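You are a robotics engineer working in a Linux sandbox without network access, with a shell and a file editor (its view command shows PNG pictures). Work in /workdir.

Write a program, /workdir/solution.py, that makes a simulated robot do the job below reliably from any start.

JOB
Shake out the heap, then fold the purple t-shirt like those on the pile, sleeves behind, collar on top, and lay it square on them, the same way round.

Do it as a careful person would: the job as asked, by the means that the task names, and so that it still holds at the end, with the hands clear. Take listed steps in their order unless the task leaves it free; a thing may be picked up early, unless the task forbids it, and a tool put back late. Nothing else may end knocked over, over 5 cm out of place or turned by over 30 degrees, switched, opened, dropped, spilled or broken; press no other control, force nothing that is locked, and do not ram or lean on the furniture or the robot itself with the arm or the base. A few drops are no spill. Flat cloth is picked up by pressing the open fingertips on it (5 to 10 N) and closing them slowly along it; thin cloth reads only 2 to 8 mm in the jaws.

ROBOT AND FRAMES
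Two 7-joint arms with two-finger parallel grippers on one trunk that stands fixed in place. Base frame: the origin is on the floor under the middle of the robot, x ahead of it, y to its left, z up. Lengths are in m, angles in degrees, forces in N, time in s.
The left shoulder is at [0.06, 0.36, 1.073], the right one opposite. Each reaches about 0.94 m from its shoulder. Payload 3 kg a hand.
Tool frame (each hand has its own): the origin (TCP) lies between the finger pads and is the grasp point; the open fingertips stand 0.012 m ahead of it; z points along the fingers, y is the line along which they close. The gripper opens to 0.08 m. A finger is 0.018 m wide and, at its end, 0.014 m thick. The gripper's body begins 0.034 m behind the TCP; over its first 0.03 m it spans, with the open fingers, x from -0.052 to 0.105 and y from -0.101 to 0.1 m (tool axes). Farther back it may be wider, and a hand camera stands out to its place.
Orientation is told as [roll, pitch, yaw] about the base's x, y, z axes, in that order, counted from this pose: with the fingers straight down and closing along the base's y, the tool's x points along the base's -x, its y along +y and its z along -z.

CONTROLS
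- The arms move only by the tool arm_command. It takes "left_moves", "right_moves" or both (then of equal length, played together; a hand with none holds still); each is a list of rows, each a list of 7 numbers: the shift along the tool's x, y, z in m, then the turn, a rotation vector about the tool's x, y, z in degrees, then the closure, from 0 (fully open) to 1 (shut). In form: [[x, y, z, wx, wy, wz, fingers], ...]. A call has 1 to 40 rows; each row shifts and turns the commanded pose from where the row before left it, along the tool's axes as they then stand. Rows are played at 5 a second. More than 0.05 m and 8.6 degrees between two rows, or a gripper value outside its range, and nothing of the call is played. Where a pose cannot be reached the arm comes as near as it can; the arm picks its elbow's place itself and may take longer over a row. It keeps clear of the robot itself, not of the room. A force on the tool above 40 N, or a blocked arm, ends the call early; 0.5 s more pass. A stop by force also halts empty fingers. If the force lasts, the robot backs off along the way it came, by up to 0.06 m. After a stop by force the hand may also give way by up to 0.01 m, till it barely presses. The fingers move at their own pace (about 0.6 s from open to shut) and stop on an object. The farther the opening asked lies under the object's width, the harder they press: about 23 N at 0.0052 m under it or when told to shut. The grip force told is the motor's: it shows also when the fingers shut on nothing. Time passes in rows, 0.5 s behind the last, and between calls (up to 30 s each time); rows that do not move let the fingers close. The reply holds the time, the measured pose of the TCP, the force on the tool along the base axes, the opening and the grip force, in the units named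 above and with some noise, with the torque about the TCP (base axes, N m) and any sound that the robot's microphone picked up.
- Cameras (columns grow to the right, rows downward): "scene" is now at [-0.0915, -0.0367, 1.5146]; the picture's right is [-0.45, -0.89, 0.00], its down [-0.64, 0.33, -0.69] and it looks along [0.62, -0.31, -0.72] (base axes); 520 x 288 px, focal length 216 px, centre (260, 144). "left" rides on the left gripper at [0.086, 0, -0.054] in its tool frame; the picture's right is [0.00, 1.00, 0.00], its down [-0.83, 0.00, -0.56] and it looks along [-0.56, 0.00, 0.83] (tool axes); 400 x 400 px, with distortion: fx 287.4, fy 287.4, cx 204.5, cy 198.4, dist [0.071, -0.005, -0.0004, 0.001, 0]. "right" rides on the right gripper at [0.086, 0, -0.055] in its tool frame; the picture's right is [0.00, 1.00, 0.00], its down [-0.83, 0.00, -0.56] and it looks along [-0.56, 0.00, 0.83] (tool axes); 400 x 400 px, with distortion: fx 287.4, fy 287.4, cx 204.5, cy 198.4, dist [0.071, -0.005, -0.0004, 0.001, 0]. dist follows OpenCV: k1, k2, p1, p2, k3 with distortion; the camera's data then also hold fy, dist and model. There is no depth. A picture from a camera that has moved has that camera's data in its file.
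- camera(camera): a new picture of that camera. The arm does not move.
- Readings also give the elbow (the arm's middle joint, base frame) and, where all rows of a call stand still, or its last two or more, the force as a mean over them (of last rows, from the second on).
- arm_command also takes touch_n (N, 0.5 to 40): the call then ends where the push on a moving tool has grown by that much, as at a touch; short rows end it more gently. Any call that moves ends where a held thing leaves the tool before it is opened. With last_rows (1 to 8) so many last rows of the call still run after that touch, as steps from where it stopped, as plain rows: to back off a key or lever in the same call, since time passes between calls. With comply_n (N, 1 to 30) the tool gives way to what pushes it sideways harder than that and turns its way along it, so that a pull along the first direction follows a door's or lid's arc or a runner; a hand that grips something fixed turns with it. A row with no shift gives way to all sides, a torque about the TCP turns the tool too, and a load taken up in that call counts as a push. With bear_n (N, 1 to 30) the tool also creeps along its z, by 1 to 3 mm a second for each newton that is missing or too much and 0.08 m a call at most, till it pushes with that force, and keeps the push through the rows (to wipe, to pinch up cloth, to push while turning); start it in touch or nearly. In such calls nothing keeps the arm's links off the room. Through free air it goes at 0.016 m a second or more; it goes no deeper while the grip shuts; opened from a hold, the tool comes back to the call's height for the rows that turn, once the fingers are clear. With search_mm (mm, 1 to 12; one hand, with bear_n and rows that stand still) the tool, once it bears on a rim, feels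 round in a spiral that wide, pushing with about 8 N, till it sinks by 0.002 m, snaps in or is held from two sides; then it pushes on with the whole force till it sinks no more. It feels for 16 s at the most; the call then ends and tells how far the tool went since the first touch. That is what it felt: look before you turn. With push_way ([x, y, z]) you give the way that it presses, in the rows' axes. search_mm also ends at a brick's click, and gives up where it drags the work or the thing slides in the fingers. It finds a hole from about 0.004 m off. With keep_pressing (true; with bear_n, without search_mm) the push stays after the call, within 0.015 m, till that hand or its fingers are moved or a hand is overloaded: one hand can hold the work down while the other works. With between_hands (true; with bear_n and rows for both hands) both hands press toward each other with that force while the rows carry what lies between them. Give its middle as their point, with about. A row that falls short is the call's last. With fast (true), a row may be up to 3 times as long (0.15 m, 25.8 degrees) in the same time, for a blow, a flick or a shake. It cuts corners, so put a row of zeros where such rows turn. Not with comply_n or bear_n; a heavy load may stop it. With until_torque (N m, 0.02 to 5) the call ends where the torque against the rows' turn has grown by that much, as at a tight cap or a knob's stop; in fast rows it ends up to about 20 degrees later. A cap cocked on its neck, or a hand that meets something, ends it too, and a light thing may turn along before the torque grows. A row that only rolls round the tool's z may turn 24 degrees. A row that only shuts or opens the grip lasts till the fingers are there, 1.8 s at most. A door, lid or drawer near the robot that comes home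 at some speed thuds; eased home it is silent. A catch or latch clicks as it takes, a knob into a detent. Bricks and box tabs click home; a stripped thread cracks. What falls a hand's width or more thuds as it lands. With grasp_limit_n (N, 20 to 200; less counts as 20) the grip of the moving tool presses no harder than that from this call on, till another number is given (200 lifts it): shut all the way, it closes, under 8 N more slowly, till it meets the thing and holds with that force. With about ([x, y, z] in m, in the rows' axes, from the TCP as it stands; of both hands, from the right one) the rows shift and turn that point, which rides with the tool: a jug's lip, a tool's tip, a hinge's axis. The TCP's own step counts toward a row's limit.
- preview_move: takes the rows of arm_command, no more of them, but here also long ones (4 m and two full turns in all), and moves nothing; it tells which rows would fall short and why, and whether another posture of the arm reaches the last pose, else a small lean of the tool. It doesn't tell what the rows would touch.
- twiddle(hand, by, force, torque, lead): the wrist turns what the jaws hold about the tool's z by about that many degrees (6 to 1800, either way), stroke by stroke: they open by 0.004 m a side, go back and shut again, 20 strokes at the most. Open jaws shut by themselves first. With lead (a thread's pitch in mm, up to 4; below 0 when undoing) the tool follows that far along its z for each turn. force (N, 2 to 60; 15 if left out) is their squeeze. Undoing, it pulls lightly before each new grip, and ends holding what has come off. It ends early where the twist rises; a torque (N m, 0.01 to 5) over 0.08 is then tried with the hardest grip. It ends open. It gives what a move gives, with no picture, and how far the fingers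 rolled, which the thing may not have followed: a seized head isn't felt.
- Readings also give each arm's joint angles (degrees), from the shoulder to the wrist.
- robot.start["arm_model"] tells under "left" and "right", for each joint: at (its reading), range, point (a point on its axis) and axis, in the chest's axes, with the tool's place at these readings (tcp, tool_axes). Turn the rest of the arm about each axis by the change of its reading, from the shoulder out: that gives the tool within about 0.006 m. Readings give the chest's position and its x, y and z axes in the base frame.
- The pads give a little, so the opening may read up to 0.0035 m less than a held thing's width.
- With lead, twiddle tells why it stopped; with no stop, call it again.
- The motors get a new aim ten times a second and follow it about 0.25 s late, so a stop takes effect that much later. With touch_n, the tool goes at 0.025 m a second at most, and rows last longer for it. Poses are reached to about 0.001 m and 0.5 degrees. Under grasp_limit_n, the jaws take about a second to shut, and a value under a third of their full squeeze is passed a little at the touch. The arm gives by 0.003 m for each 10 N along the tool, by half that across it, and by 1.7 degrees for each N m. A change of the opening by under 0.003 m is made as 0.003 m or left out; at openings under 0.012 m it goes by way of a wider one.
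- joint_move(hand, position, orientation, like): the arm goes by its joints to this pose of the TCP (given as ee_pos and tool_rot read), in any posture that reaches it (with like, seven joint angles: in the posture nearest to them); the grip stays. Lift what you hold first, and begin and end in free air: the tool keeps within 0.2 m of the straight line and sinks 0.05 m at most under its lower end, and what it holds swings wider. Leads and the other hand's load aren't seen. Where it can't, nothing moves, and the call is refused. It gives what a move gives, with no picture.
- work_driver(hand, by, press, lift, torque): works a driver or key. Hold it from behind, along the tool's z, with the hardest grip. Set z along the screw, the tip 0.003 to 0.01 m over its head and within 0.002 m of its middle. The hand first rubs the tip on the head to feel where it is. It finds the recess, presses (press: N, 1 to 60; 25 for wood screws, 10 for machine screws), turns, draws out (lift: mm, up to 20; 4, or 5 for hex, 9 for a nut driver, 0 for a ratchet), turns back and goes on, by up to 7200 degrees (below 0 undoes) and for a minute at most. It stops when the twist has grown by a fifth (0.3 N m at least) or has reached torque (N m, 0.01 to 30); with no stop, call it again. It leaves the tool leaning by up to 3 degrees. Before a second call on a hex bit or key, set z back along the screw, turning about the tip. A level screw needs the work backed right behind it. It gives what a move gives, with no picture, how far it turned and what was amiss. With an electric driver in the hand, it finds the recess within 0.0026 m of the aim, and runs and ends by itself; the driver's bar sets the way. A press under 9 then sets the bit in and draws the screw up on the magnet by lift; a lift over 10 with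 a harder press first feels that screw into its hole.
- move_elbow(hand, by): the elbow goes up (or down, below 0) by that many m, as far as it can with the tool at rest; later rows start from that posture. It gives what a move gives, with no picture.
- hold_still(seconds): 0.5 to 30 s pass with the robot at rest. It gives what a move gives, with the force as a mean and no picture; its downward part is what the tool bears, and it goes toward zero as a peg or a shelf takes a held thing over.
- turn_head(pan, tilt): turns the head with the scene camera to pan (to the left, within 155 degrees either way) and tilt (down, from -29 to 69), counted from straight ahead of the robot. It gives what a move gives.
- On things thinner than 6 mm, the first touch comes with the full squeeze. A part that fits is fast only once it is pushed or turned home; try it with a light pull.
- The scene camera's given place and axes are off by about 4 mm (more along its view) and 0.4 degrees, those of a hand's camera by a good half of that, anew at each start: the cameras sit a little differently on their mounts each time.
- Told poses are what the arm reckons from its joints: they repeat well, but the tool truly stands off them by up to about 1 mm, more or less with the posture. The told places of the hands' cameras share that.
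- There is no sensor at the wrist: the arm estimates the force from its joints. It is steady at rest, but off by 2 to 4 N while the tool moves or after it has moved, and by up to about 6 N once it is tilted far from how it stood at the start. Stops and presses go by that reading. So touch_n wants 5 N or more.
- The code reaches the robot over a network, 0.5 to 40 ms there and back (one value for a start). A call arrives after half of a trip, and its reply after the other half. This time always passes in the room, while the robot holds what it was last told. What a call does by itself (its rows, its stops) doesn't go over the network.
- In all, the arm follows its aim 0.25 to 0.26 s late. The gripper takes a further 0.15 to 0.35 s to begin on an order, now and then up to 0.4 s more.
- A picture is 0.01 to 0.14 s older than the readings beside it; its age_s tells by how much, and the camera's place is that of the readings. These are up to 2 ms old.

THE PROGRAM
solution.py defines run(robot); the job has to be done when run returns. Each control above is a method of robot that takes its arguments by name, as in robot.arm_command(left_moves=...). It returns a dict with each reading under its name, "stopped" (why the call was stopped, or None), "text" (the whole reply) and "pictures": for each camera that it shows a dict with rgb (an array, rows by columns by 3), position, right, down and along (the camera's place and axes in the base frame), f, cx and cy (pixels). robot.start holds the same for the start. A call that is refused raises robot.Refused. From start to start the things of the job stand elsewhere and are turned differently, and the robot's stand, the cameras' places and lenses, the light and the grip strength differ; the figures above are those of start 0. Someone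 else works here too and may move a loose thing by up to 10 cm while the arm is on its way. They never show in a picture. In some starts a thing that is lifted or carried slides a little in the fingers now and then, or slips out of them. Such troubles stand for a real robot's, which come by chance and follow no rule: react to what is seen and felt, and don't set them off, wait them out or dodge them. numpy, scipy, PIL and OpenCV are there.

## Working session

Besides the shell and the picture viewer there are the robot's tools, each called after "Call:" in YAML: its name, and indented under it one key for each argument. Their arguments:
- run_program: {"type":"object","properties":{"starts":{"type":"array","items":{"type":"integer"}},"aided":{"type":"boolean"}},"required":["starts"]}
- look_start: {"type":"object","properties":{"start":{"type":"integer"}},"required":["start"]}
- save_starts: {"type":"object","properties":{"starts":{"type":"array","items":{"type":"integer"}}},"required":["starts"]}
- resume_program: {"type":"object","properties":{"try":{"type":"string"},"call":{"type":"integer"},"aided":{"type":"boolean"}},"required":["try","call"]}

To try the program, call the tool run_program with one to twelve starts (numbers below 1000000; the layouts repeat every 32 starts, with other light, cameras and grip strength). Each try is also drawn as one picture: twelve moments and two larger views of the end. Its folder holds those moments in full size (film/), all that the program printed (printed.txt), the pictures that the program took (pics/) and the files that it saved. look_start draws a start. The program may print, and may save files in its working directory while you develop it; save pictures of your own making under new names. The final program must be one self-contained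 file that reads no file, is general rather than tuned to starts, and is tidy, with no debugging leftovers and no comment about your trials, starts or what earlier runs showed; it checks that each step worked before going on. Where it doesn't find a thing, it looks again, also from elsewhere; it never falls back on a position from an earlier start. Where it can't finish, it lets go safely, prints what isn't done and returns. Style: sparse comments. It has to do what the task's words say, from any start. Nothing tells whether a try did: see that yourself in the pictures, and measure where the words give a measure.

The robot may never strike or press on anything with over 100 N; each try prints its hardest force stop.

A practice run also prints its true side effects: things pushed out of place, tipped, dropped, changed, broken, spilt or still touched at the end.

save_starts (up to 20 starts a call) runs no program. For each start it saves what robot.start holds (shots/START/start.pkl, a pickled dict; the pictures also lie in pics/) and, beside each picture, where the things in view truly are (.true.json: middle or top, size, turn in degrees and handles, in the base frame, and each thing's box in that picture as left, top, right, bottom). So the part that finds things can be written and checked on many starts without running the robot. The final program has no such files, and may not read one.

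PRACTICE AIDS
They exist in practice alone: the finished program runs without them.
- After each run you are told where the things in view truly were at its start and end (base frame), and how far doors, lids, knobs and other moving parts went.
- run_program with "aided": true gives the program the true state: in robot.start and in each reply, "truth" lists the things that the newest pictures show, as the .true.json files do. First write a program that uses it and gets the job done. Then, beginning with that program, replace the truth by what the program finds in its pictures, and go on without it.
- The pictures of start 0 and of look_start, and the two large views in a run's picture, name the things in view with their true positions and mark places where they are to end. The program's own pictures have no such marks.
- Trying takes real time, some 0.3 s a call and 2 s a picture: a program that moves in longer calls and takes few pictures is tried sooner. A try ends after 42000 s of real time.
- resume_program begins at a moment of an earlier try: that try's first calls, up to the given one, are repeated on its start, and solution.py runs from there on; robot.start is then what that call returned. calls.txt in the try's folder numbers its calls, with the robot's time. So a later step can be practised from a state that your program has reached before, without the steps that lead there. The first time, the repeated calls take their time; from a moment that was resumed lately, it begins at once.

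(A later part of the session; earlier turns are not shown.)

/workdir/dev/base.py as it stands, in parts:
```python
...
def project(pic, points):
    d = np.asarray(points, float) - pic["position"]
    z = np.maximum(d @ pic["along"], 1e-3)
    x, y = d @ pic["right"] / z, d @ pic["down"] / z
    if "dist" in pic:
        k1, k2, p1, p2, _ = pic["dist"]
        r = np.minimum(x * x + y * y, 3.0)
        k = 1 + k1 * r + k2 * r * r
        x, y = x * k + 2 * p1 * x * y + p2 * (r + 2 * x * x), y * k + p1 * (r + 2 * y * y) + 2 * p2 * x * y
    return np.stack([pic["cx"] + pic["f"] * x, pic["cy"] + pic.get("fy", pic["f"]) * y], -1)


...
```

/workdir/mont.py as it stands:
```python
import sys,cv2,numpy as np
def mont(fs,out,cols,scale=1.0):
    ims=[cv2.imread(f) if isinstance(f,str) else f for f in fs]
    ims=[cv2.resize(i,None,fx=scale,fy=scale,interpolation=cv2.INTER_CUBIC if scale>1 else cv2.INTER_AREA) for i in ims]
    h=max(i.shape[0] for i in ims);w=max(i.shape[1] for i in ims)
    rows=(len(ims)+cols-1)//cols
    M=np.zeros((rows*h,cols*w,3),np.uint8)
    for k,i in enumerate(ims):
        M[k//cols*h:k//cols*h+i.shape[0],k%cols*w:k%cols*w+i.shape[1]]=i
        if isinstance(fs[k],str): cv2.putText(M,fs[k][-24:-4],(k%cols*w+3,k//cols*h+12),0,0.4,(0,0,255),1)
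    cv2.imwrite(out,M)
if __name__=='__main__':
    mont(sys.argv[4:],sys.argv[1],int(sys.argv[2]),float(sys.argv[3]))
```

Call:
run_program:
  starts: [0,1,6,9]
  aided: true

```text
start 0: the program ran to its end; ended at 55 s after 30 calls; force stops 0; side effects: club tee is still touched; picture: runs/005_start0/film.png
truly, at the start (base frame, m): purple t-shirt middle [0.658, -0.323, 0.787], its own corners (two of the hem, then the upper outer ends) [[0.717, -0.422, 0.746], [0.702, -0.36, 0.745], [0.769, -0.252, 0.755], [0.734, -0.335, 0.745]], the middle of its top edge [0.642, -0.247, 0.767], 13% lying open
truly, at the end (base frame, m): purple t-shirt middle [0.568, -0.12, 1.382], its own corners (two of the hem, then the upper outer ends) [[0.584, 0.001, 1.229], [0.52, 0.319, 1.456], [0.592, -0.014, 1.123], [0.568, -0.488, 1.443]], the middle of its top edge [0.583, -0.348, 1.273], 15% lying open
326, 0.785] open 0.18 {}
== hang real 350 sim 36.2
    l [0.5203, -0.0432, 1.774] [167.4, -81.5, 150.0] F [0.2, 0.4, -1.9] w 0.0038 23.3 q [30.9, 20.9, 20.9, 28.2, -12.0, 33.5, -0.2]
    r [0.4208, -0.4008, 1.0503] [-0.1, -0.1, 40.1] F [1.1, 0.2, -0.1] w 0.0798 0.0 q [-11.5, -32.0, 4.9, 153.0, 3.0, 58.8, -49.1]
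    T [[0.445, -0.109, 1.446], [0.496, -0.043, 1.759], [0.572, -0.124, 1.314], [0.501, -0.073, 1.101]] neck [0.59, -0.039, 1.166] open 0.08 {}
low [ 0.52      -0.1423072  1.0788839] L 0.711116103737347
== laid real 384 sim 39.6
    l [0.4785, 0.1804, 1.235] [-0.3, -50.2, -23.0] F [0.8, -0.8, -0.7] w 0.0038 23.0 q [41.0, -43.0, -18.3, 151.5, -31.1, 21.6, 22.4]
    r [0.5912, -0.2645, 0.9638] [0.1, -0.1, 89.1] F [-0.5, -0.1, -0.5] w 0.0798 0.0 q [-0.3, 6.6, 10.5, 127.4, -1.5, 46.2, -77.9]
    T [[0.397, 0.119, 0.896], [0.452, 0.173, 1.238], [0.596, 0.052, 0.783], [0.553, -0.115, 0.745]] neck [0.61, 0.01, 0.746] open 0.15 {}
tip [ 0.53591824 -0.1564096 ] inward [0.15667368 0.98765042] 80.98612276622859
== down real 402 sim 41.5
    l [0.4783, 0.1789, 1.235] [-0.2, -50.2, -23.1] F [1.2, 0.6, -2.3] w 0.0038 23.2 q [41.0, -42.9, -18.2, 151.5, -31.0, 21.5, 22.5]
    r [0.5393, -0.1361, 0.7592] [-0.2, 0.1, 81.1] F [0.3, 0.1, 1.1] w 0.0798 0.0 q [14.8, 31.7, 8.5, 128.9, -13.7, 20.1, -46.1]
== pinched real 533 sim 50.8
    l [0.4781, 0.1789, 1.2351] [-0.2, -50.2, -23.1] F [0.9, -0.1, -2.0] w 0.0038 23.5 q [41.0, -42.9, -18.2, 151.5, -31.0, 21.5, 22.5]
    r [0.5404, -0.136, 0.758] [0.0, 0.0, 80.8] F [-1.0, 0.2, 6.8] w 0.0068 10.8 q [14.5, 32.0, 8.8, 128.5, -13.5, 20.2, -46.2]
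== spread real 580 sim 53.9
    l [0.5513, 0.2779, 1.4498] [0.2, -44.7, -45.0] F [-0.7, -5.2, -0.5] w 0.0038 22.6 q [70.2, -39.6, -42.3, 102.5, -12.7, 64.4, -19.3]
    r [0.5482, -0.4768, 1.4494] [-0.5, -45.1, 46.0] F [-0.6, 6.4, 0.0] w 0.0068 11.3 q [-4.5, -14.7, -19.7, 90.0, 36.8, 86.3, -66.7]
    T [[0.572, -0.001, 1.192], [0.523, 0.28, 1.454], [0.597, -0.024, 1.09], [0.568, -0.453, 1.449]] neck [0.579, -0.355, 1.253] open 0.15 {}
== spread real 589 sim 54.7
    l [0.5488, 0.3143, 1.4497] [0.4, -44.4, -45.6] F [-1.2, -15.9, -0.6] w 0.0042 22.8 q [68.9, -41.6, -43.6, 101.7, -12.6, 67.1, -22.6]
    r [0.5503, -0.5153, 1.45] [-0.5, -45.2, 46.5] F [-1.6, 16.2, 0.1] w 0.0076 14.1 q [-5.5, -10.2, -24.1, 84.5, 39.2, 90.9, -70.4]
    T [[0.583, 0.002, 1.229], [0.52, 0.319, 1.456], [0.591, -0.014, 1.123], [0.568, -0.488, 1.443]] neck [0.583, -0.348, 1.272] open 0.15 {}
wall 1799019017.3389199

start 1: the program ran to its end; ended at 58 s after 36 calls; force stops 1, the hardest at 40 N; side effects: club tee is still touched; picture: runs/005_start1/film.png
truly, at the start (base frame, m): purple t-shirt middle [0.673, -0.25, 0.784], its own corners (two of the hem, then the upper outer ends) [[0.539, -0.204, 0.744], [0.674, -0.232, 0.744], [0.586, -0.325, 0.745], [0.605, -0.171, 0.743]], the middle of its top edge [0.812, -0.262, 0.751], 13% lying open; folded yellow t-shirt middle [0.715, -0.555, 0.772], turned -89.0 degrees; folded teal t-shirt middle [0.72, -0.561, 0.752], turned -92.0 degrees
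truly, at the end (base frame, m): purple t-shirt middle [0.564, 0.342, 1.13], its own corners (two of the hem, then the upper outer ends) [[0.584, 0.292, 0.929], [0.486, 0.246, 0.748], [0.638, 0.357, 0.911], [0.57, 0.374, 1.414]], the middle of its top edge [0.549, 0.413, 1.252], 10% lying open
 [81.4, -47.0, -45.0, 101.9, -24.8, 67.4, -11.7]
    r [0.5495, -0.4771, 1.4506] [-0.1, -44.7, 45.2] F [-3.3, 4.3, 1.7] w 0.0048 4.9 q [3.1, -15.2, -25.4, 89.5, 34.3, 85.4, -64.6]
    ! stops so far: 1, the hardest at 40 N
    T [[0.523, -0.179, 1.148], [0.538, -0.477, 1.441], [0.596, -0.129, 1.071], [0.576, 0.253, 1.415]] neck [0.57, 0.198, 1.252] open 0.14 {}
stopped stopped in row 1 (right hand): the held thing left the tool; the commanded pose is now the measured one
== spread real 642 sim 55.9
    l [0.5498, 0.3221, 1.4501] [-0.2, -45.1, -44.7] F [1.6, -0.4, -0.3] w 0.0051 25.6 q [79.2, -49.4, -45.5, 101.1, -24.6, 69.8, -14.9]
    r [0.5498, -0.5199, 1.4489] [-0.3, -45.0, 45.0] F [-2.6, -1.1, 4.0] w 0.0031 0.0 q [2.0, -11.2, -30.3, 85.2, 37.0, 89.2, -68.7]
    ! stops so far: 1, the hardest at 40 N
    ! stopped in row 1 (right hand): the held thing left the tool; the commanded pose is now the measured one
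    T [[0.617, 0.583, 1.075], [0.562, 0.338, 0.809], [0.704, 0.609, 1.057], [0.572, 0.313, 1.416]] neck [0.585, 0.449, 1.326] open 0.15 {}
== spread real 652 sim 56.6
    l [0.5499, 0.3494, 1.4502] [-0.3, -45.1, -44.7] F [0.2, 0.8, -1.2] w 0.0051 24.6 q [78.2, -50.7, -46.2, 100.0, -24.3, 71.5, -17.3]
    r [0.5501, -0.5503, 1.4495] [-0.2, -44.9, 44.9] F [-3.0, 1.4, 4.0] w 0.0 19.4 q [0.7, -7.1, -34.2, 80.5, 39.8, 93.3, -71.6]
    ! stops so far: 1, the hardest at 40 N
    T [[0.539, 0.201, 0.941], [0.471, 0.232, 0.752], [0.644, 0.161, 0.938], [0.57, 0.332, 1.414]] neck [0.565, 0.347, 1.247] open 0.11 {}
== spread real 660 sim 57.3
    l [0.5501, 0.3706, 1.4497] [-0.3, -45.1, -44.7] F [1.4, -0.1, -2.6] w 0.0051 25.1 q [77.4, -51.5, -46.8, 99.1, -24.1, 72.9, -19.1]
    r [0.5502, -0.5702, 1.4506] [-0.2, -45.0, 44.9] F [-3.2, 0.6, 3.0] w 0.0 19.6 q [-0.6, -4.0, -36.7, 77.0, 42.4, 96.3, -73.5]
    ! stops so far: 1, the hardest at 40 N
    T [[0.576, 0.38, 0.923], [0.455, 0.362, 0.741], [0.623, 0.443, 0.916], [0.57, 0.358, 1.414]] neck [0.537, 0.413, 1.26] open 0.09 {}
== spread real 670 sim 58.2
    l [0.5503, 0.3896, 1.4499] [-0.1, -45.0, -44.7] F [2.2, 0.7, -1.6] w 0.0051 25.2 q [77.6, -52.6, -47.4, 97.8, -24.9, 74.5, -20.2]
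    r [0.55, -0.5891, 1.4498] [-0.2, -44.9, 44.9] F [-1.4, 0.3, 3.1] w 0.0 19.7 q [-2.3, -0.8, -39.0, 73.7, 45.0, 99.1, -75.5]
    ! stops so far: 1, the hardest at 40 N
    T [[0.584, 0.292, 0.929], [0.486, 0.246, 0.748], [0.638, 0.357, 0.911], [0.57, 0.374, 1.414]] neck [0.549, 0.413, 1.252] open 0.1 {}
wall 1799019098.9745946

start 6: the program ran to its end; ended at 66 s after 30 calls; force stops 0; side effects: club tee is still touched; picture: runs/005_start6/film.png
truly, at the start (base frame, m): purple t-shirt middle [0.635, -0.282, 0.781], its own corners (two of the hem, then the upper outer ends) [[0.762, -0.218, 0.741], [0.647, -0.295, 0.741], [0.643, -0.167, 0.742], [0.74, -0.289, 0.741]], the middle of its top edge [0.529, -0.373, 0.749], 13% lying open
truly, at the end (base frame, m): purple t-shirt middle [0.562, -0.075, 1.321], its own corners (two of the hem, then the upper outer ends) [[0.527, -0.152, 1.191], [0.543, -0.524, 1.458], [0.576, -0.217, 1.016], [0.55, 0.318, 1.437]], the middle of its top edge [0.576, 0.129, 1.152], 14% lying open
576, -0.103, 0.753] open 0.14 {}
== hang real 584 sim 46.1
    l [0.5212, -0.0343, 1.7791] [177.3, -80.9, 140.6] F [-1.4, 0.5, 2.0] w 0.0053 6.6 q [27.4, 21.7, 27.8, 26.9, -17.2, 33.8, 2.3]
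    r [0.4201, -0.3999, 1.0501] [0.0, 0.0, 40.0] F [0.8, -0.4, -1.4] w 0.0795 0.0 q [18.2, -34.7, -23.4, 152.6, -15.1, 60.7, -33.8]
    T [[0.487, -0.02, 1.303], [0.537, -0.099, 1.066], [0.533, -0.077, 1.137], [0.529, -0.042, 1.772]] neck [0.57, 0.019, 1.474] open 0.08 {}
low [ 0.52       -0.09052616  1.08184679] L 0.7081532103393284
== laid real 626 sim 50.3
    l [0.48, 0.1801, 1.2284] [0.1, -50.2, -23.0] F [-1.5, -1.4, 1.4] w 0.0053 6.4 q [39.8, -42.2, -17.7, 152.1, -30.9, 20.2, 22.4]
    r [0.5912, -0.2655, 0.9597] [0.0, -0.1, 89.3] F [-0.2, 0.0, 0.6] w 0.0795 0.1 q [35.9, 7.6, -26.0, 127.6, 4.8, 45.7, -82.7]
    T [[0.46, 0.09, 0.741], [0.59, -0.204, 0.741], [0.535, -0.086, 0.741], [0.482, 0.179, 1.216]] neck [0.494, 0.205, 0.895] open 0.2 {}
tip [ 0.58752804 -0.20130453] inward [-0.26392003  0.96454457] 105.30279056814496
== down real 645 sim 52.1
    l [0.4804, 0.1793, 1.2285] [0.1, -50.2, -23.0] F [-1.2, -0.8, 1.1] w 0.0053 5.7 q [39.8, -42.0, -17.6, 152.1, -30.9, 20.1, 22.5]
    r [0.5815, -0.1806, 0.7555] [0.0, 0.1, 105.2] F [0.2, -0.2, -0.8] w 0.0795 0.0 q [32.9, 35.0, -12.0, 123.8, 17.6, 22.8, -98.5]
== pinched real 736 sim 60.2
    l [0.4802, 0.1795, 1.2283] [0.1, -50.2, -23.0] F [-0.9, -1.1, 0.7] w 0.0053 5.6 q [39.7, -42.1, -17.6, 152.1, -30.9, 20.1, 22.5]
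    r [0.5823, -0.18, 0.7533] [-0.1, 0.0, 105.1] F [-0.5, -0.9, 7.1] w 0.004 3.4 q [32.4, 35.3, -11.5, 123.6, 17.5, 22.5, -98.4]
== spread real 771 sim 64.0
    l [0.551, 0.2811, 1.4502] [-0.1, -44.8, -44.8] F [-1.4, -3.1, 0.9] w 0.0055 6.0 q [69.8, -39.6, -42.4, 102.4, -12.3, 64.6, -19.7]
    r [0.5519, -0.4779, 1.4483] [0.2, -44.8, 45.0] F [1.2, 2.5, 0.5] w 0.0037 3.5 q [25.0, -19.2, -40.7, 90.1, 26.4, 82.1, -60.2]
    T [[0.53, -0.143, 1.144], [0.545, -0.484, 1.456], [0.565, -0.211, 0.982], [0.551, 0.281, 1.437]] neck [0.57, 0.138, 1.13] open 0.15 {}
== spread real 784 sim 65.5
    l [0.5496, 0.3181, 1.4497] [0.0, -44.9, -45.1] F [-1.1, -5.0, 0.2] w 0.0043 29.4 q [68.5, -41.7, -43.7, 101.8, -12.2, 66.8, -22.8]
    r [0.5497, -0.5187, 1.4503] [0.3, -44.8, 45.2] F [1.6, 4.9, -0.3] w 0.004 3.4 q [25.5, -15.1, -47.7, 84.8, 30.0, 87.2, -64.8]
    T [[0.527, -0.152, 1.191], [0.543, -0.524, 1.458], [0.577, -0.217, 1.016], [0.55, 0.318, 1.437]] neck [0.575, 0.129, 1.152] open 0.14 {}
wall 1799019211.6480792

start 9: the program ran to its end; ended at 57 s after 36 calls; force stops 0; side effects: club tee is still touched; picture: runs/005_start9/film.png
truly, at the start (base frame, m): purple t-shirt middle [0.664, -0.279, 0.779], its own corners (two of the hem, then the upper outer ends) [[0.604, -0.15, 0.74], [0.677, -0.267, 0.74], [0.549, -0.268, 0.741], [0.674, -0.175, 0.739]], the middle of its top edge [0.752, -0.388, 0.747], 13% lying open; folded yellow t-shirt middle [0.684, -0.68, 0.768], turned -104.0 degrees; folded teal t-shirt middle [0.686, -0.688, 0.747], turned -107.0 degrees
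truly, at the end (base frame, m): purple t-shirt middle [0.568, 0.376, 1.137], its own corners (two of the hem, then the upper outer ends) [[0.562, 0.435, 0.841], [0.596, 0.332, 0.75], [0.608, 0.431, 1.023], [0.541, 0.439, 1.245]], the middle of its top edge [0.572, 0.404, 1.384], 7% lying open
.1048, 0.7525] [-0.4, -0.4, 92.4] F [0.2, -0.6, 6.1] w 0.0041 6.1 q [-10.1, 39.8, 33.9, 126.1, -49.5, 27.6, -29.3]
== spread real 587 sim 52.4
    l [0.5499, 0.2786, 1.4496] [0.4, -45.2, -45.4] F [0.2, -6.5, -2.1] w 0.0045 33.2 q [54.4, -32.7, -35.5, 103.4, 1.7, 62.8, -29.0]
    r [0.5516, -0.4759, 1.4494] [-0.2, -44.7, 45.8] F [-0.7, 5.4, -1.4] w 0.0043 6.4 q [-46.8, -13.2, 13.7, 88.0, 46.7, 92.3, -71.4]
    T [[0.545, -0.215, 1.082], [0.551, -0.49, 1.438], [0.572, -0.071, 1.169], [0.563, 0.253, 1.231]] neck [0.579, 0.237, 1.383] open 0.11 {}
stopped stopped in row 1 (right hand): the held thing left the tool; the commanded pose is now the measured one
== spread real 599 sim 53.3
    l [0.5498, 0.3213, 1.4501] [0.3, -45.2, -45.0] F [0.6, -1.8, -2.4] w 0.0043 32.5 q [54.8, -34.8, -38.7, 102.5, 0.6, 65.2, -31.4]
    r [0.5508, -0.5233, 1.4481] [-0.1, -44.7, 45.2] F [-0.5, -0.1, 1.1] w 0.0 25.3 q [-48.0, -8.6, 11.1, 83.3, 46.0, 95.0, -73.6]
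    ! stopped in row 1 (right hand): the held thing left the tool; the commanded pose is now the measured one
    T [[0.45, 0.633, 1.005], [0.651, 0.429, 0.759], [0.583, 0.633, 1.207], [0.512, 0.469, 1.334]] neck [0.575, 0.35, 1.399] open 0.15 {}
== spread real 614 sim 54.8
    l [0.5502, 0.3501, 1.4497] [0.3, -45.3, -45.0] F [0.4, -1.4, -3.0] w 0.0043 33.3 q [54.5, -35.6, -40.9, 101.4, 0.8, 67.0, -33.8]
    r [0.5502, -0.5495, 1.4491] [-0.1, -44.7, 45.2] F [-0.2, 0.1, 0.6] w 0.0 25.7 q [-48.5, -5.5, 9.6, 79.5, 45.7, 97.0, -74.5]
    T [[0.528, 0.448, 0.851], [0.605, 0.376, 0.754], [0.592, 0.433, 1.03], [0.53, 0.411, 1.251]] neck [0.568, 0.367, 1.386] open 0.07 {}
== spread real 622 sim 55.7
    l [0.5496, 0.3701, 1.45] [0.3, -45.3, -45.0] F [0.2, -1.1, -3.0] w 0.0043 32.7 q [54.3, -36.1, -42.3, 100.5, 0.9, 68.4, -35.5]
    r [0.5497, -0.5702, 1.4503] [-0.1, -44.7, 45.2] F [1.0, 0.5, 0.0] w 0.0 26.2 q [-49.0, -2.8, 8.5, 76.1, 45.6, 98.7, -75.1]
    T [[0.567, 0.362, 0.836], [0.578, 0.242, 0.756], [0.598, 0.399, 1.022], [0.539, 0.415, 1.244]] neck [0.571, 0.382, 1.383] open 0.08 {}
== spread real 630 sim 56.6
    l [0.5497, 0.3892, 1.4501] [0.3, -45.3, -45.0] F [0.3, -1.7, -3.4] w 0.0043 33.3 q [54.3, -36.3, -44.0, 99.3, 1.0, 69.7, -37.1]
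    r [0.5507, -0.5901, 1.45] [-0.1, -44.7, 45.2] F [1.0, -0.2, -0.1] w 0.0 25.3 q [-49.5, 0.1, 7.6, 72.6, 45.5, 100.2, -75.7]
    T [[0.562, 0.435, 0.841], [0.596, 0.332, 0.75], [0.608, 0.431, 1.023], [0.541, 0.439, 1.245]] neck [0.572, 0.404, 1.384] open 0.07 {}
wall 1799019058.1145167
```

```bash
cd /workdir; for s in 0 1 6 9; do echo "#### $s"; grep -E "^==|^wall|table|stopped|low|tip" runs/005_start$s/printed.txt | head -22 | tr '\n' ';' ; done; echo; head -40 runs/005_start1/printed.txt | cut -c1-200; python3 mont.py /tmp/m.png 4 0.8 $(ls runs/005_start0/pics/*.png | tail -n +4)
```

```text
#### 0
wall 1799018427.7869747;stopped stopped in row 6 (left hand): the force on the tool changed by as much as was asked; the commanded pose now lies on the row's line, as far along as the tool got;== touch real 4 sim 6.2;    ! stopped in row 6 (left hand): the force on the tool changed by as much as was asked; the commanded pose now lies on the row's line, as far along as the tool got;table 0.74444;== closed real 64 sim 13.0;== hang real 140 sim 18.9;low [ 0.52       -0.0492163   1.02162487] L 0.5783751279677152;== laid real 184 sim 22.5;tip [ 0.5453952  -0.13214004] inward [-0.67669128 -0.73626688] -132.58562590685017;== down real 220 sim 25.2;== pinched real 292 sim 31.2;== released real 310 sim 32.6;== hang real 350 sim 36.2;low [ 0.52      -0.1423072  1.0788839] L 0.711116103737347;== laid real 384 sim 39.6;tip [ 0.53591824 -0.1564096 ] inward [0.15667368 0.98765042] 80.98612276622859;== down real 402 sim 41.5;== pinched real 533 sim 50.8;== spread real 580 sim 53.9;== spread real 589 sim 54.7;wall 1799019017.3389199;#### 1
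wall 1799018428.218394;stopped stopped in row 6 (left hand): the force on the tool passed its limit at 40 N (the readings are from after the stop); the commanded pose is now the measured one;== touch real 3 sim 5.2;    ! stopped in row 6 (left hand): the force on the tool passed its limit at 40 N (the readings are from after the stop); the commanded pose is now the measured one;table 0.74477;== closed real 76 sim 12.5;== hang real 161 sim 18.3;low [ 0.52       -0.04055972  1.04348726] L 0.5565127379513672;== laid real 203 sim 21.4;tip [ 0.50764661 -0.0897735 ] inward [-0.04334132 -0.99906032] -92.4840525944814;== down real 228 sim 23.3;== pinched real 326 sim 31.5;== released real 341 sim 32.8;== hang real 380 sim 36.5;low [ 0.52       -0.0861744   1.08542524] L 0.7045747600412893;== laid real 426 sim 41.0;tip [ 0.48942979 -0.15997935] inward [-0.0335695   0.99943639] 91.92375202122258;== down real 462 sim 43.5;== pinched real 598 sim 52.0;== spread real 629 sim 54.9;stopped stopped in row 1 (right hand): the held thing left the tool; the commanded pose is now the measured one;== spread real 642 sim 55.9;#### 6
wall 1799018426.7534528;stopped stopped in row 6 (left hand): the force on the tool changed by as much as was asked; the commanded pose now lies on the row's line, as far along as the tool got;== touch real 4 sim 6.1;    ! stopped in row 6 (left hand): the force on the tool changed by as much as was asked; the commanded pose now lies on the row's line, as far along as the tool got;table 0.74;== closed real 72 sim 13.2;== hang real 172 sim 19.1;low [ 0.52       -0.07105129  1.27047545] L 0.3295245451542268;== laid real 244 sim 23.7;tip [ 0.65546768 -0.04909967] inward [-0.35524961 -0.93477148] -110.80874311461056;== down real 276 sim 25.8;== pinched real 426 sim 36.3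;== released real 519 sim 42.0;== hang real 584 sim 46.1;low [ 0.52       -0.09052616  1.08184679] L 0.7081532103393284;== laid real 626 sim 50.3;tip [ 0.58752804 -0.20130453] inward [-0.26392003  0.96454457] 105.30279056814496;== down real 645 sim 52.1;== pinched real 736 sim 60.2;== spread real 771 sim 64.0;== spread real 784 sim 65.5;wall 1799019211.6480792;#### 9
wall 1799018428.1389904;stopped stopped in row 7 (left hand): the force on the tool changed by as much as was asked; the commanded pose now lies on the row's line, as far along as the tool got;== touch real 4 sim 6.1;    ! stopped in row 7 (left hand): the force on the tool changed by as much as was asked; the commanded pose now lies on the row's line, as far along as the tool got;table 0.73934;== closed real 46 sim 11.8;== hang real 133 sim 17.6;low [ 0.52       -0.01065647  1.15367354] L 0.4463264613294984;== laid real 192 sim 21.9;tip [ 0.58596559 -0.09495301] inward [-0.32992717 -0.94400639] -109.26435518635284;== down real 221 sim 23.6;== pinched real 275 sim 27.2;== released real 293 sim 28.7;== hang real 330 sim 32.2;low [ 0.52       -0.1620646   1.06700338] L 0.7229966242163379;== laid real 370 sim 36.2;tip [ 0.51906972 -0.12765728] inward [-0.04309785  0.99907086] 92.47008971096821;== down real 388 sim 37.9;== pinched real 547 sim 49.4;== spread real 587 sim 52.4;stopped stopped in row 1 (right hand): the held thing left the tool; the commanded pose is now the measured one;== spread real 599 sim 53.3;
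wall 1799018428.218394
    T [[0.539, -0.204, 0.744], [0.674, -0.232, 0.744], [0.586, -0.325, 0.745], [0.605, -0.171, 0.743]] neck [0.812, -0.262, 0.751] open 0.13 {}
stopped stopped in row 6 (left hand): the force on the tool passed its limit at 40 N (the readings are from after the stop); the commanded pose is now the measured one
== touch real 3 sim 5.2
    l [0.5401, 0.0305, 0.7556] [-0.1, 0.0, -44.9] F [-0.7, 0.5, 3.9] w 0.0102 0.4 q [28.1, 37.3, 5.8, 117.6, -7.9, 25.4, -5.1]
    r [0.6732, -0.2493, 0.9795] [0.0, 0.0, 0.0] F [-3.1, -1.0, 1.7] w 0.0799 0.0 q [0.1, 18.5, 11.0, 108.2, -4.3, 53.8, 13.1]
    ! stops so far: 1, the hardest at 40 N
    ! stopped in row 6 (left hand): the force on the tool passed its limit at 40 N (the readings are from after the stop); the commanded pose is now the measured one
table 0.74477
== closed real 76 sim 12.5
    l [0.4219, 0.2786, 1.0507] [-0.2, 0.3, -40.2] F [-1.1, 0.2, 1.2] w 0.0799 0.1 q [13.7, -30.1, -1.0, 151.4, -0.5, 59.0, -27.1]
    r [0.6727, -0.2501, 0.7939] [0.0, -0.2, 0.0] F [-2.6, 1.3, 4.2] w 0.0119 24.4 q [2.5, 37.0, 7.7, 110.1, -8.5, 33.3, 15.8]
    ! stops so far: 1, the hardest at 40 N
== hang real 161 sim 18.3
    l [0.4187, 0.2811, 1.0498] [0.0, -0.1, -39.6] F [2.1, -0.9, 0.4] w 0.0799 0.2 q [13.5, -31.0, -1.1, 152.4, -0.6, 58.5, -26.8]
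    r [0.5232, -0.0406, 1.5997] [0.2, -69.8, 34.6] F [-3.7, 0.6, 2.3] w 0.0099 19.4 q [12.6, -16.6, 17.0, 88.8, 11.9, 37.5, -6.9]
    ! stops so far: 1, the hardest at 40 N
    T [[0.551, -0.086, 1.252], [0.556, -0.01, 1.451], [0.556, -0.073, 1.323], [0.473, -0.019, 1.078]] neck [0.663, -0.05, 1.231] open 0.09 {}
low [ 0.52       -0.04055972  1.04348726] L 0.5565127379513672
== laid real 203 sim 21.4
    l [0.5906, 0.0655, 0.9647] [0.4, 0.1, -89.3] F [0.5, 0.9, -0.3] w 0.0799 0.0 q [24.1, 16.7, 5.3, 112.9, -2.3, 50.2, -58.7]
    r [0.479, -0.3789, 1.0812] [0.3, -49.9, -2.9] F [-2.9, 0.1, 2.6] w 0.0099 19.2 q [-0.4, -34.5, 2.6, 172.8, 15.4, -8.4, -11.2]
    ! stops so far: 1, the hardest at 40 N
    T [[0.449, -0.433, 0.744], [0.507, -0.372, 0.922], [0.519, -0.429, 0.783], [0.502, -0.17, 0.744]] neck [0.61, -0.298, 0.744] open 0.19 {}
tip [ 0.50764661 -0.0897735 ] inward [-0.04334132 -0.99906032] -92.4840525944814
== down real 228 sim 23.3
    l [0.5063, -0.1113, 0.7606] [-0.3, 0.0, -92.5] F [0.7, 0.4, 2.5] w 0.0799 0.1 q [40.3, 44.6, 6.5, 101.8, -7.7, 34.3, -41.2]
    r [0.4795, -0.3787, 1.0809] [0.3, -50.0, -2.9] F [-3.0, -0.4, 3.7] w 0.0099 18.7 q [-0.3, -34.3, 2.5, 172.7, 15.4, -8.6, -11.2]
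    ! stops so far: 1, the hardest at 40 N
== pinched real 326 sim 31.5
    l [0.5074, -0.1126, 0.7574] [-0.1, 0.0, -92.3] F [1.6, 0.3, 5.9] w 0.0061 8.7 q [40.4, 45.2, 6.4, 101.2, -7.9, 34.1, -40.8]
    r [0.4794, -0.3786, 1.081] [0.3, -50.0, -2.9] F [-3.0, -0.5, 3.9] w 0.0099 19.4 q [-0.3, -34.3, 2.5, 172.7, 15.4, -8.6, -11.2]
    ! stops so far: 1, the hardest at 40 N
== released real 341 sim 32.8
    l [0.5059, -0.1105, 0.8416] [-0.1, 0.0, -92.3] F [0.9, 0.8, 0.0] w 0.0051 25.3 q [38.9, 35.0, 8.1, 104.5, -7.0, 41.1, -41.4]
    r [0.4799, -0.3803, 1.1011] [-0.2, -30.0, -2.9] F [-2.7, -0.6, 1.1] w 0.0799 0.1 q [-11.1, -38.0, 9.4, 160.0, 11.1, 27.9, -7.7]
    ! stops so far: 1, the hardest at 40 N
    T [[0.478, -0.392, 0.603], [0.474, -0.369, 0.748], [0.511, -0.459, 0.743], [0.517, -0.138, 0.794]] neck [0.585, -0.259, 0.744] open 0.18 {}
== hang real 380 sim 36.5
    l [0.5221, -0.0407, 1.7734] [174.5, -81.9, 143.4] F [1.8, 2.1, 0.6] w 0.0051 24.7 q [35.7, 23.0, 12.2, 23.4, -7.0, 35.8, -0.5]
```

View /tmp/m.png

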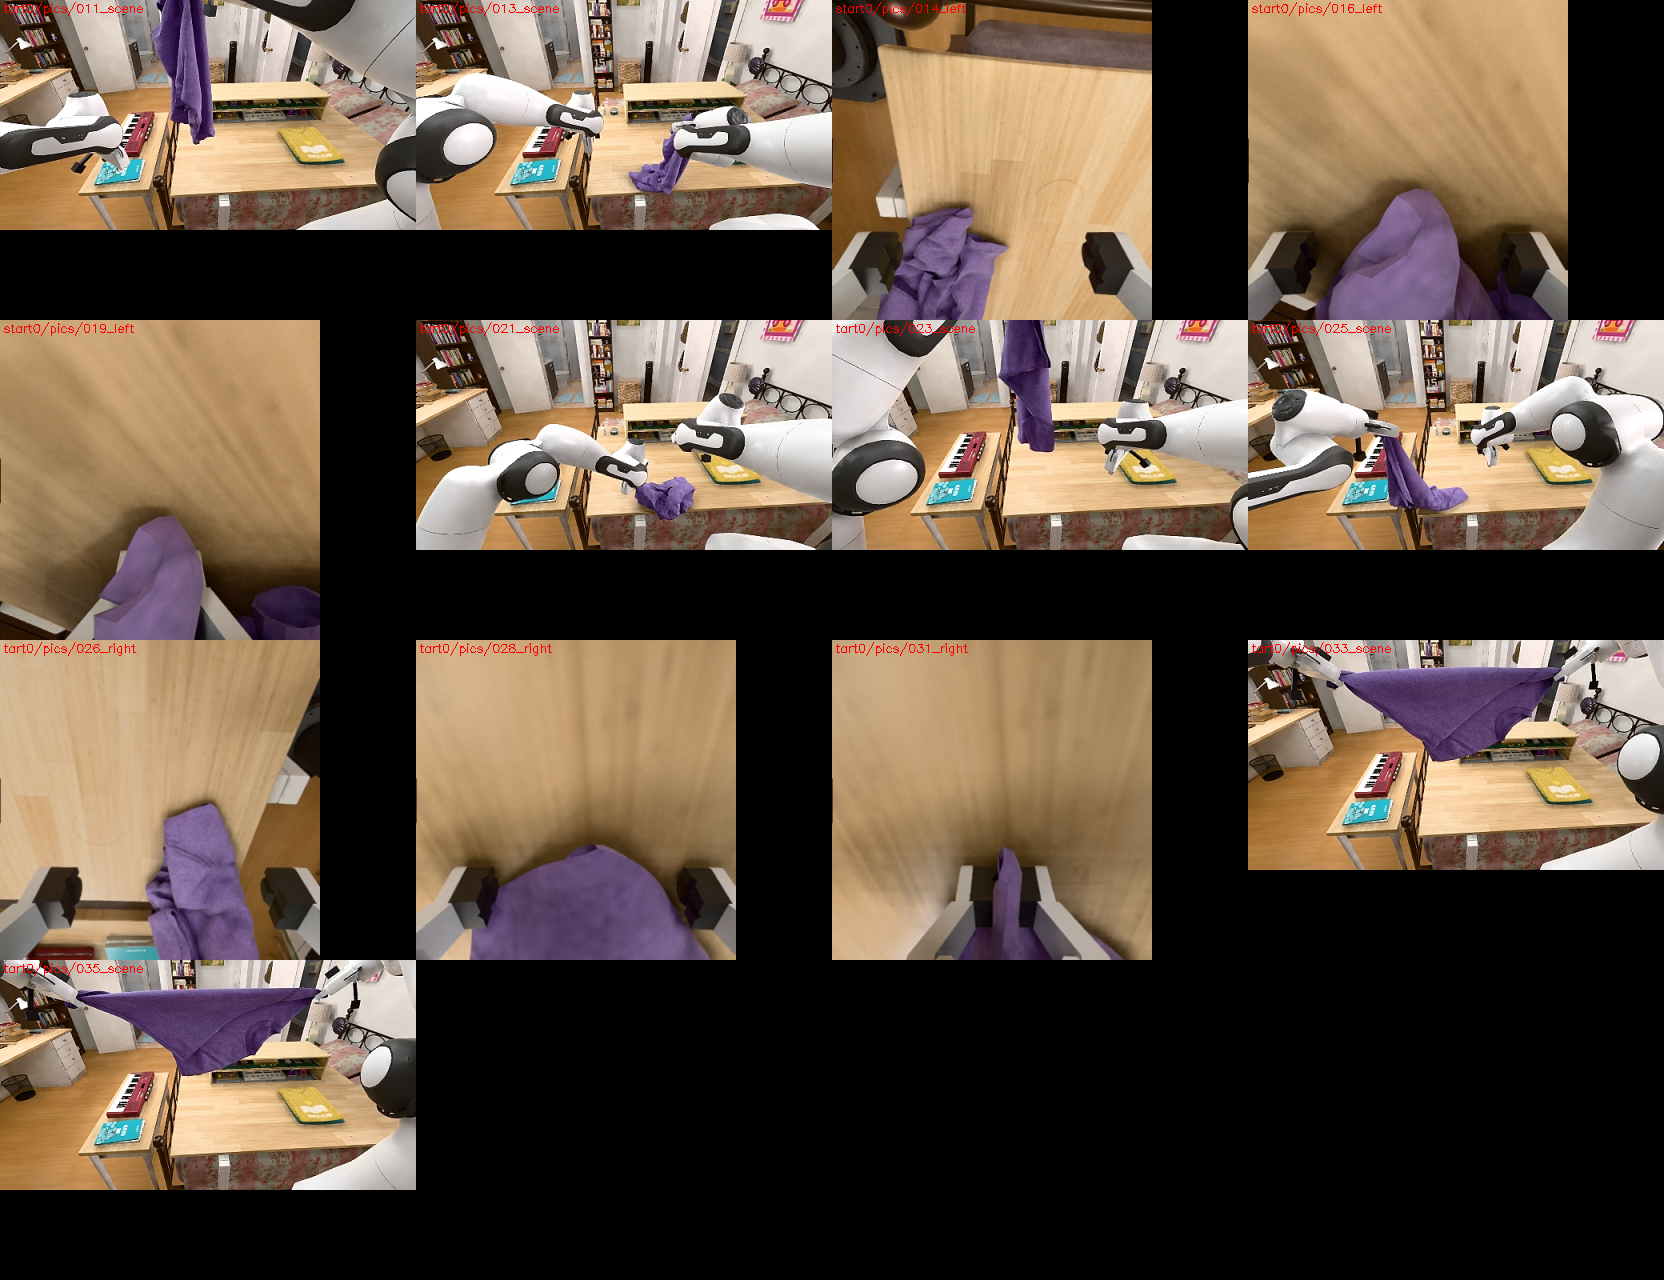

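```bash
cd /workdir; ls runs/005_start6/pics/*.png | xargs -n1 basename | tr '\n' ' '; cat runs/005_start6/calls.txt | tr '\n' ';'; python3 mont.py /tmp/m.png 2 1.6 runs/005_start{0,1,6,9}/pics/033_scene.png; python3 mont.py /tmp/m2.png 4 0.8 runs/005_start{1,6,9}/pics/{014_left,016_left,026_right,028_right}.png
```

```text
000_left.png 000_right.png 000_scene.png 011_scene.png 013_scene.png 014_left.png 016_left.png 019_left.png 022_scene.png 024_scene.png 026_scene.png 027_right.png 029_right.png 032_right.png 034_scene.png 036_scene.png 1 1.2 s turn_head;2 3.3 s arm_command;3 6.1 s arm_command;4 9.0 s arm_command;5 10.2 s arm_command;6 13.2 s arm_command;7 19.1 s arm_command;8 19.2 s camera;9 23.7 s arm_command;10 23.8 s camera;11 23.8 s camera;12 25.8 s arm_command;13 25.8 s camera;14 36.3 s arm_command;15 36.4 s camera;16 42.0 s arm_command;17 42.0 s camera;18 46.1 s arm_command;19 46.1 s camera;20 50.3 s arm_command;21 50.3 s camera;22 50.3 s camera;23 52.1 s arm_command;24 52.1 s camera;25 60.2 s arm_command;26 60.3 s camera;27 64.0 s arm_command;28 64.0 s camera;29 65.5 s arm_command;30 65.5 s camera;[ WARN:0@0.016] global loadsave.cpp:275 findDecoder imread_('runs/005_start6/pics/033_scene.png'): can't open/read file: check file path/integrity
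Traceback (most recent call last):
  File "/workdir/mont.py", line 13, in <module>
    mont(sys.argv[4:],sys.argv[1],int(sys.argv[2]),float(sys.argv[3]))
    ~~~~^^^^^^^^^^^^^^^^^^^^^^^^^^^^^^^^^^^^^^^^^^^^^^^^^^^^^^^^^^^^^^
  File "/workdir/mont.py", line 4, in mont
    ims=[cv2.resize(i,None,fx=scale,fy=scale,interpolation=cv2.INTER_CUBIC if scale>1 else cv2.INTER_AREA) for i in ims]
         ~~~~~~~~~~^^^^^^^^^^^^^^^^^^^^^^^^^^^^^^^^^^^^^^^^^^^^^^^^^^^^^^^^^^^^^^^^^^^^^^^^^^^^^^^^^^^^^^^
cv2.error: OpenCV(4.12.0) /io/opencv/modules/imgproc/src/resize.cpp:4208: error: (-215:Assertion failed) !ssize.empty() in function 'resize'

[ WARN:0@0.032] global loadsave.cpp:275 findDecoder imread_('runs/005_start6/pics/026_right.png'): can't open/read file: check file path/integrity
[ WARN:0@0.032] global loadsave.cpp:275 findDecoder imread_('runs/005_start6/pics/028_right.png'): can't open/read file: check file path/integrity
Traceback (most recent call last):
  File "/workdir/mont.py", line 13, in <module>
    mont(sys.argv[4:],sys.argv[1],int(sys.argv[2]),float(sys.argv[3]))
    ~~~~^^^^^^^^^^^^^^^^^^^^^^^^^^^^^^^^^^^^^^^^^^^^^^^^^^^^^^^^^^^^^^
  File "/workdir/mont.py", line 4, in mont
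    ims=[cv2.resize(i,None,fx=scale,fy=scale,interpolation=cv2.INTER_CUBIC if scale>1 else cv2.INTER_AREA) for i in ims]
         ~~~~~~~~~~^^^^^^^^^^^^^^^^^^^^^^^^^^^^^^^^^^^^^^^^^^^^^^^^^^^^^^^^^^^^^^^^^^^^^^^^^^^^^^^^^^^^^^^
cv2.error: OpenCV(4.12.0) /io/opencv/modules/imgproc/src/resize.cpp:4208: error: (-215:Assertion failed) !ssize.empty() in function 'resize'
```

View /tmp/m.png

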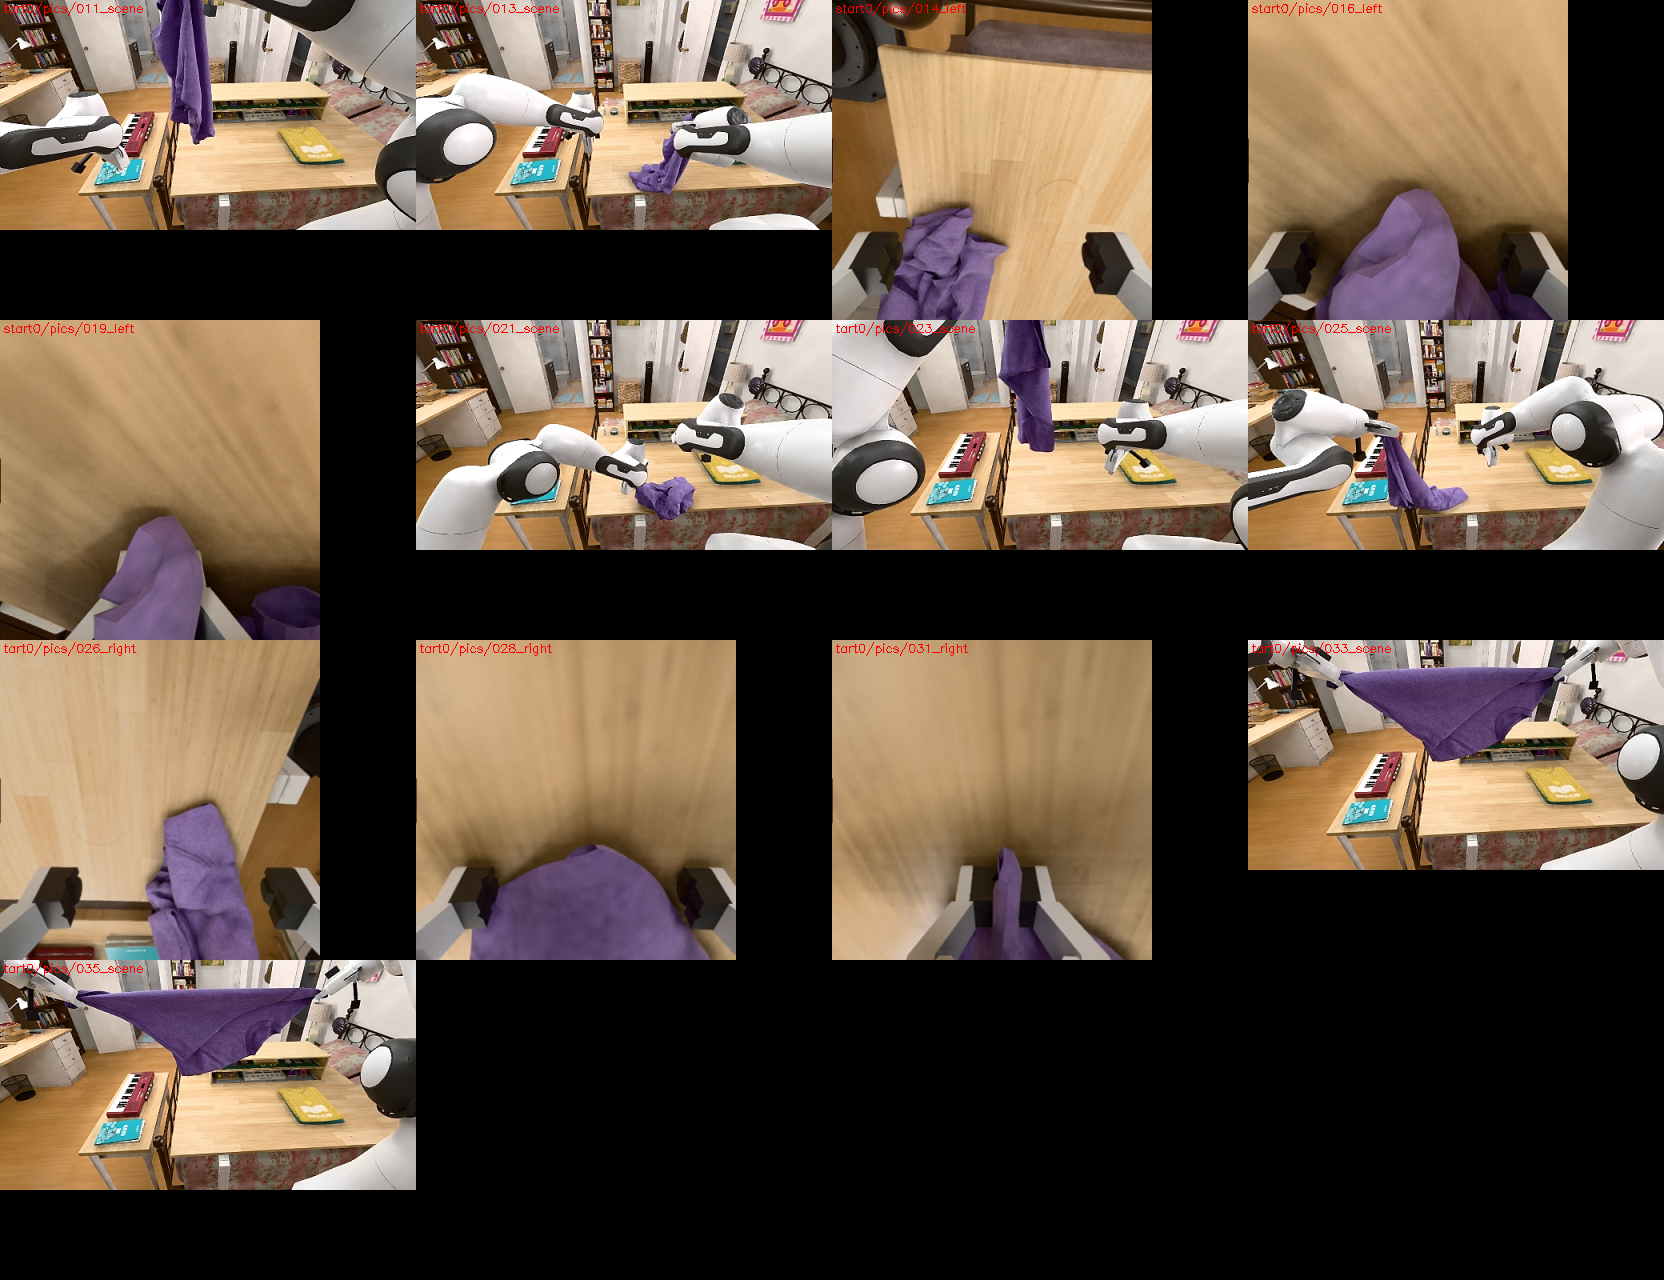

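View /tmp/m2.png

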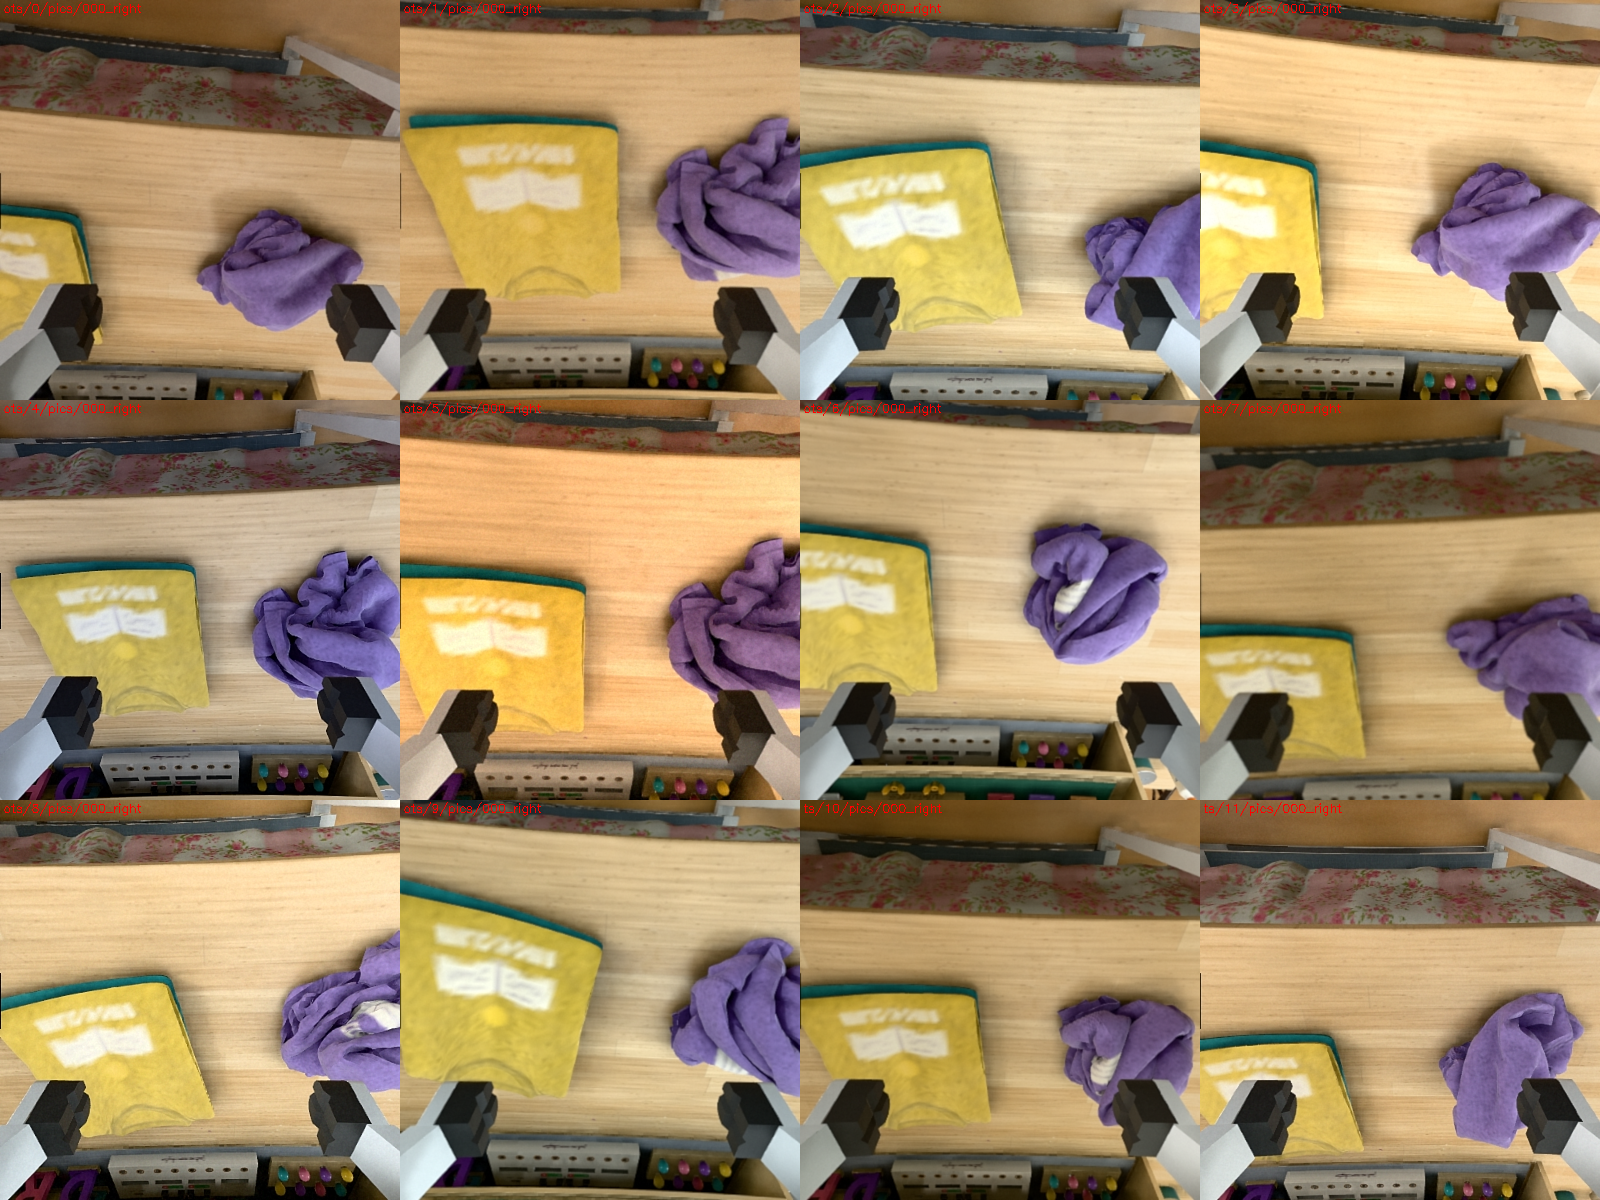

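```bash
cd /workdir; rm /tmp/m.png /tmp/m2.png; cat > tools.py <<'E'
import json,glob,sys,numpy as np,cv2
from mont import mont
exec(open('/workdir/dev/base.py').read())
def load(f):
    f=f.replace('.png','')
    p=json.load(open(f+'.json'))
    for k in ('position','right','down','along','dist'):
        if k in p: p[k]=np.array(p[k],float)
    p['rgb']=cv2.imread(f+'.png')[...,::-1].copy()
    return p
def wall(p,x,y0=0.45,y1=-0.65,z0=1.6,z1=0.7,res=0.002):
    Z,Y=np.meshgrid(np.arange(z0,z1,-res),np.arange(y0,y1,-res),indexing='ij')
    uv=project(p,np.stack([Z*0+x,Y,Z],-1)).astype(np.float32)
    return cv2.remap(p['rgb'][...,::-1],uv[...,0],uv[...,1],cv2.INTER_CUBIC)
def top(p,z,x0=1.1,x1=0.3,y0=0.3,y1=-0.95,res=0.002,grid=True):
    X,Y=np.meshgrid(np.arange(x0,x1,-res),np.arange(y0,y1,-res),indexing='ij')
    uv=project(p,np.stack([X,Y,X*0+z],-1)).astype(np.float32)
    im=cv2.remap(p['rgb'][...,::-1],uv[...,0],uv[...,1],cv2.INTER_CUBIC)
    if grid:
        for x in np.arange(0,1.3,0.1):
            for y in np.arange(-1.2,0.5,0.1):
                cv2.circle(im,(int(round((y0-y)/res)),int(round((x0-x)/res))),2 if abs(y)<1e-6 or abs(x-0.5)<1e-6 else 1,(0,0,255),-1)
    return im
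E
python3 -c "
from tools import *
fs=['runs/005_start0/pics/033_scene','runs/005_start1/pics/033_scene','runs/005_start6/pics/034_scene','runs/005_start9/pics/033_scene']
mont([wall(load(f),0.56,z1=0.9) for f in fs],'/tmp/m.png',2,1.3)
fs=[]
for s in (1,6,9):
    g=sorted(glob.glob(f'runs/005_start{s}/pics/*t.png'))[2:]
    fs+=g
mont(fs,'/tmp/m2.png',6,0.65)
"
```

```text
(no output)
```

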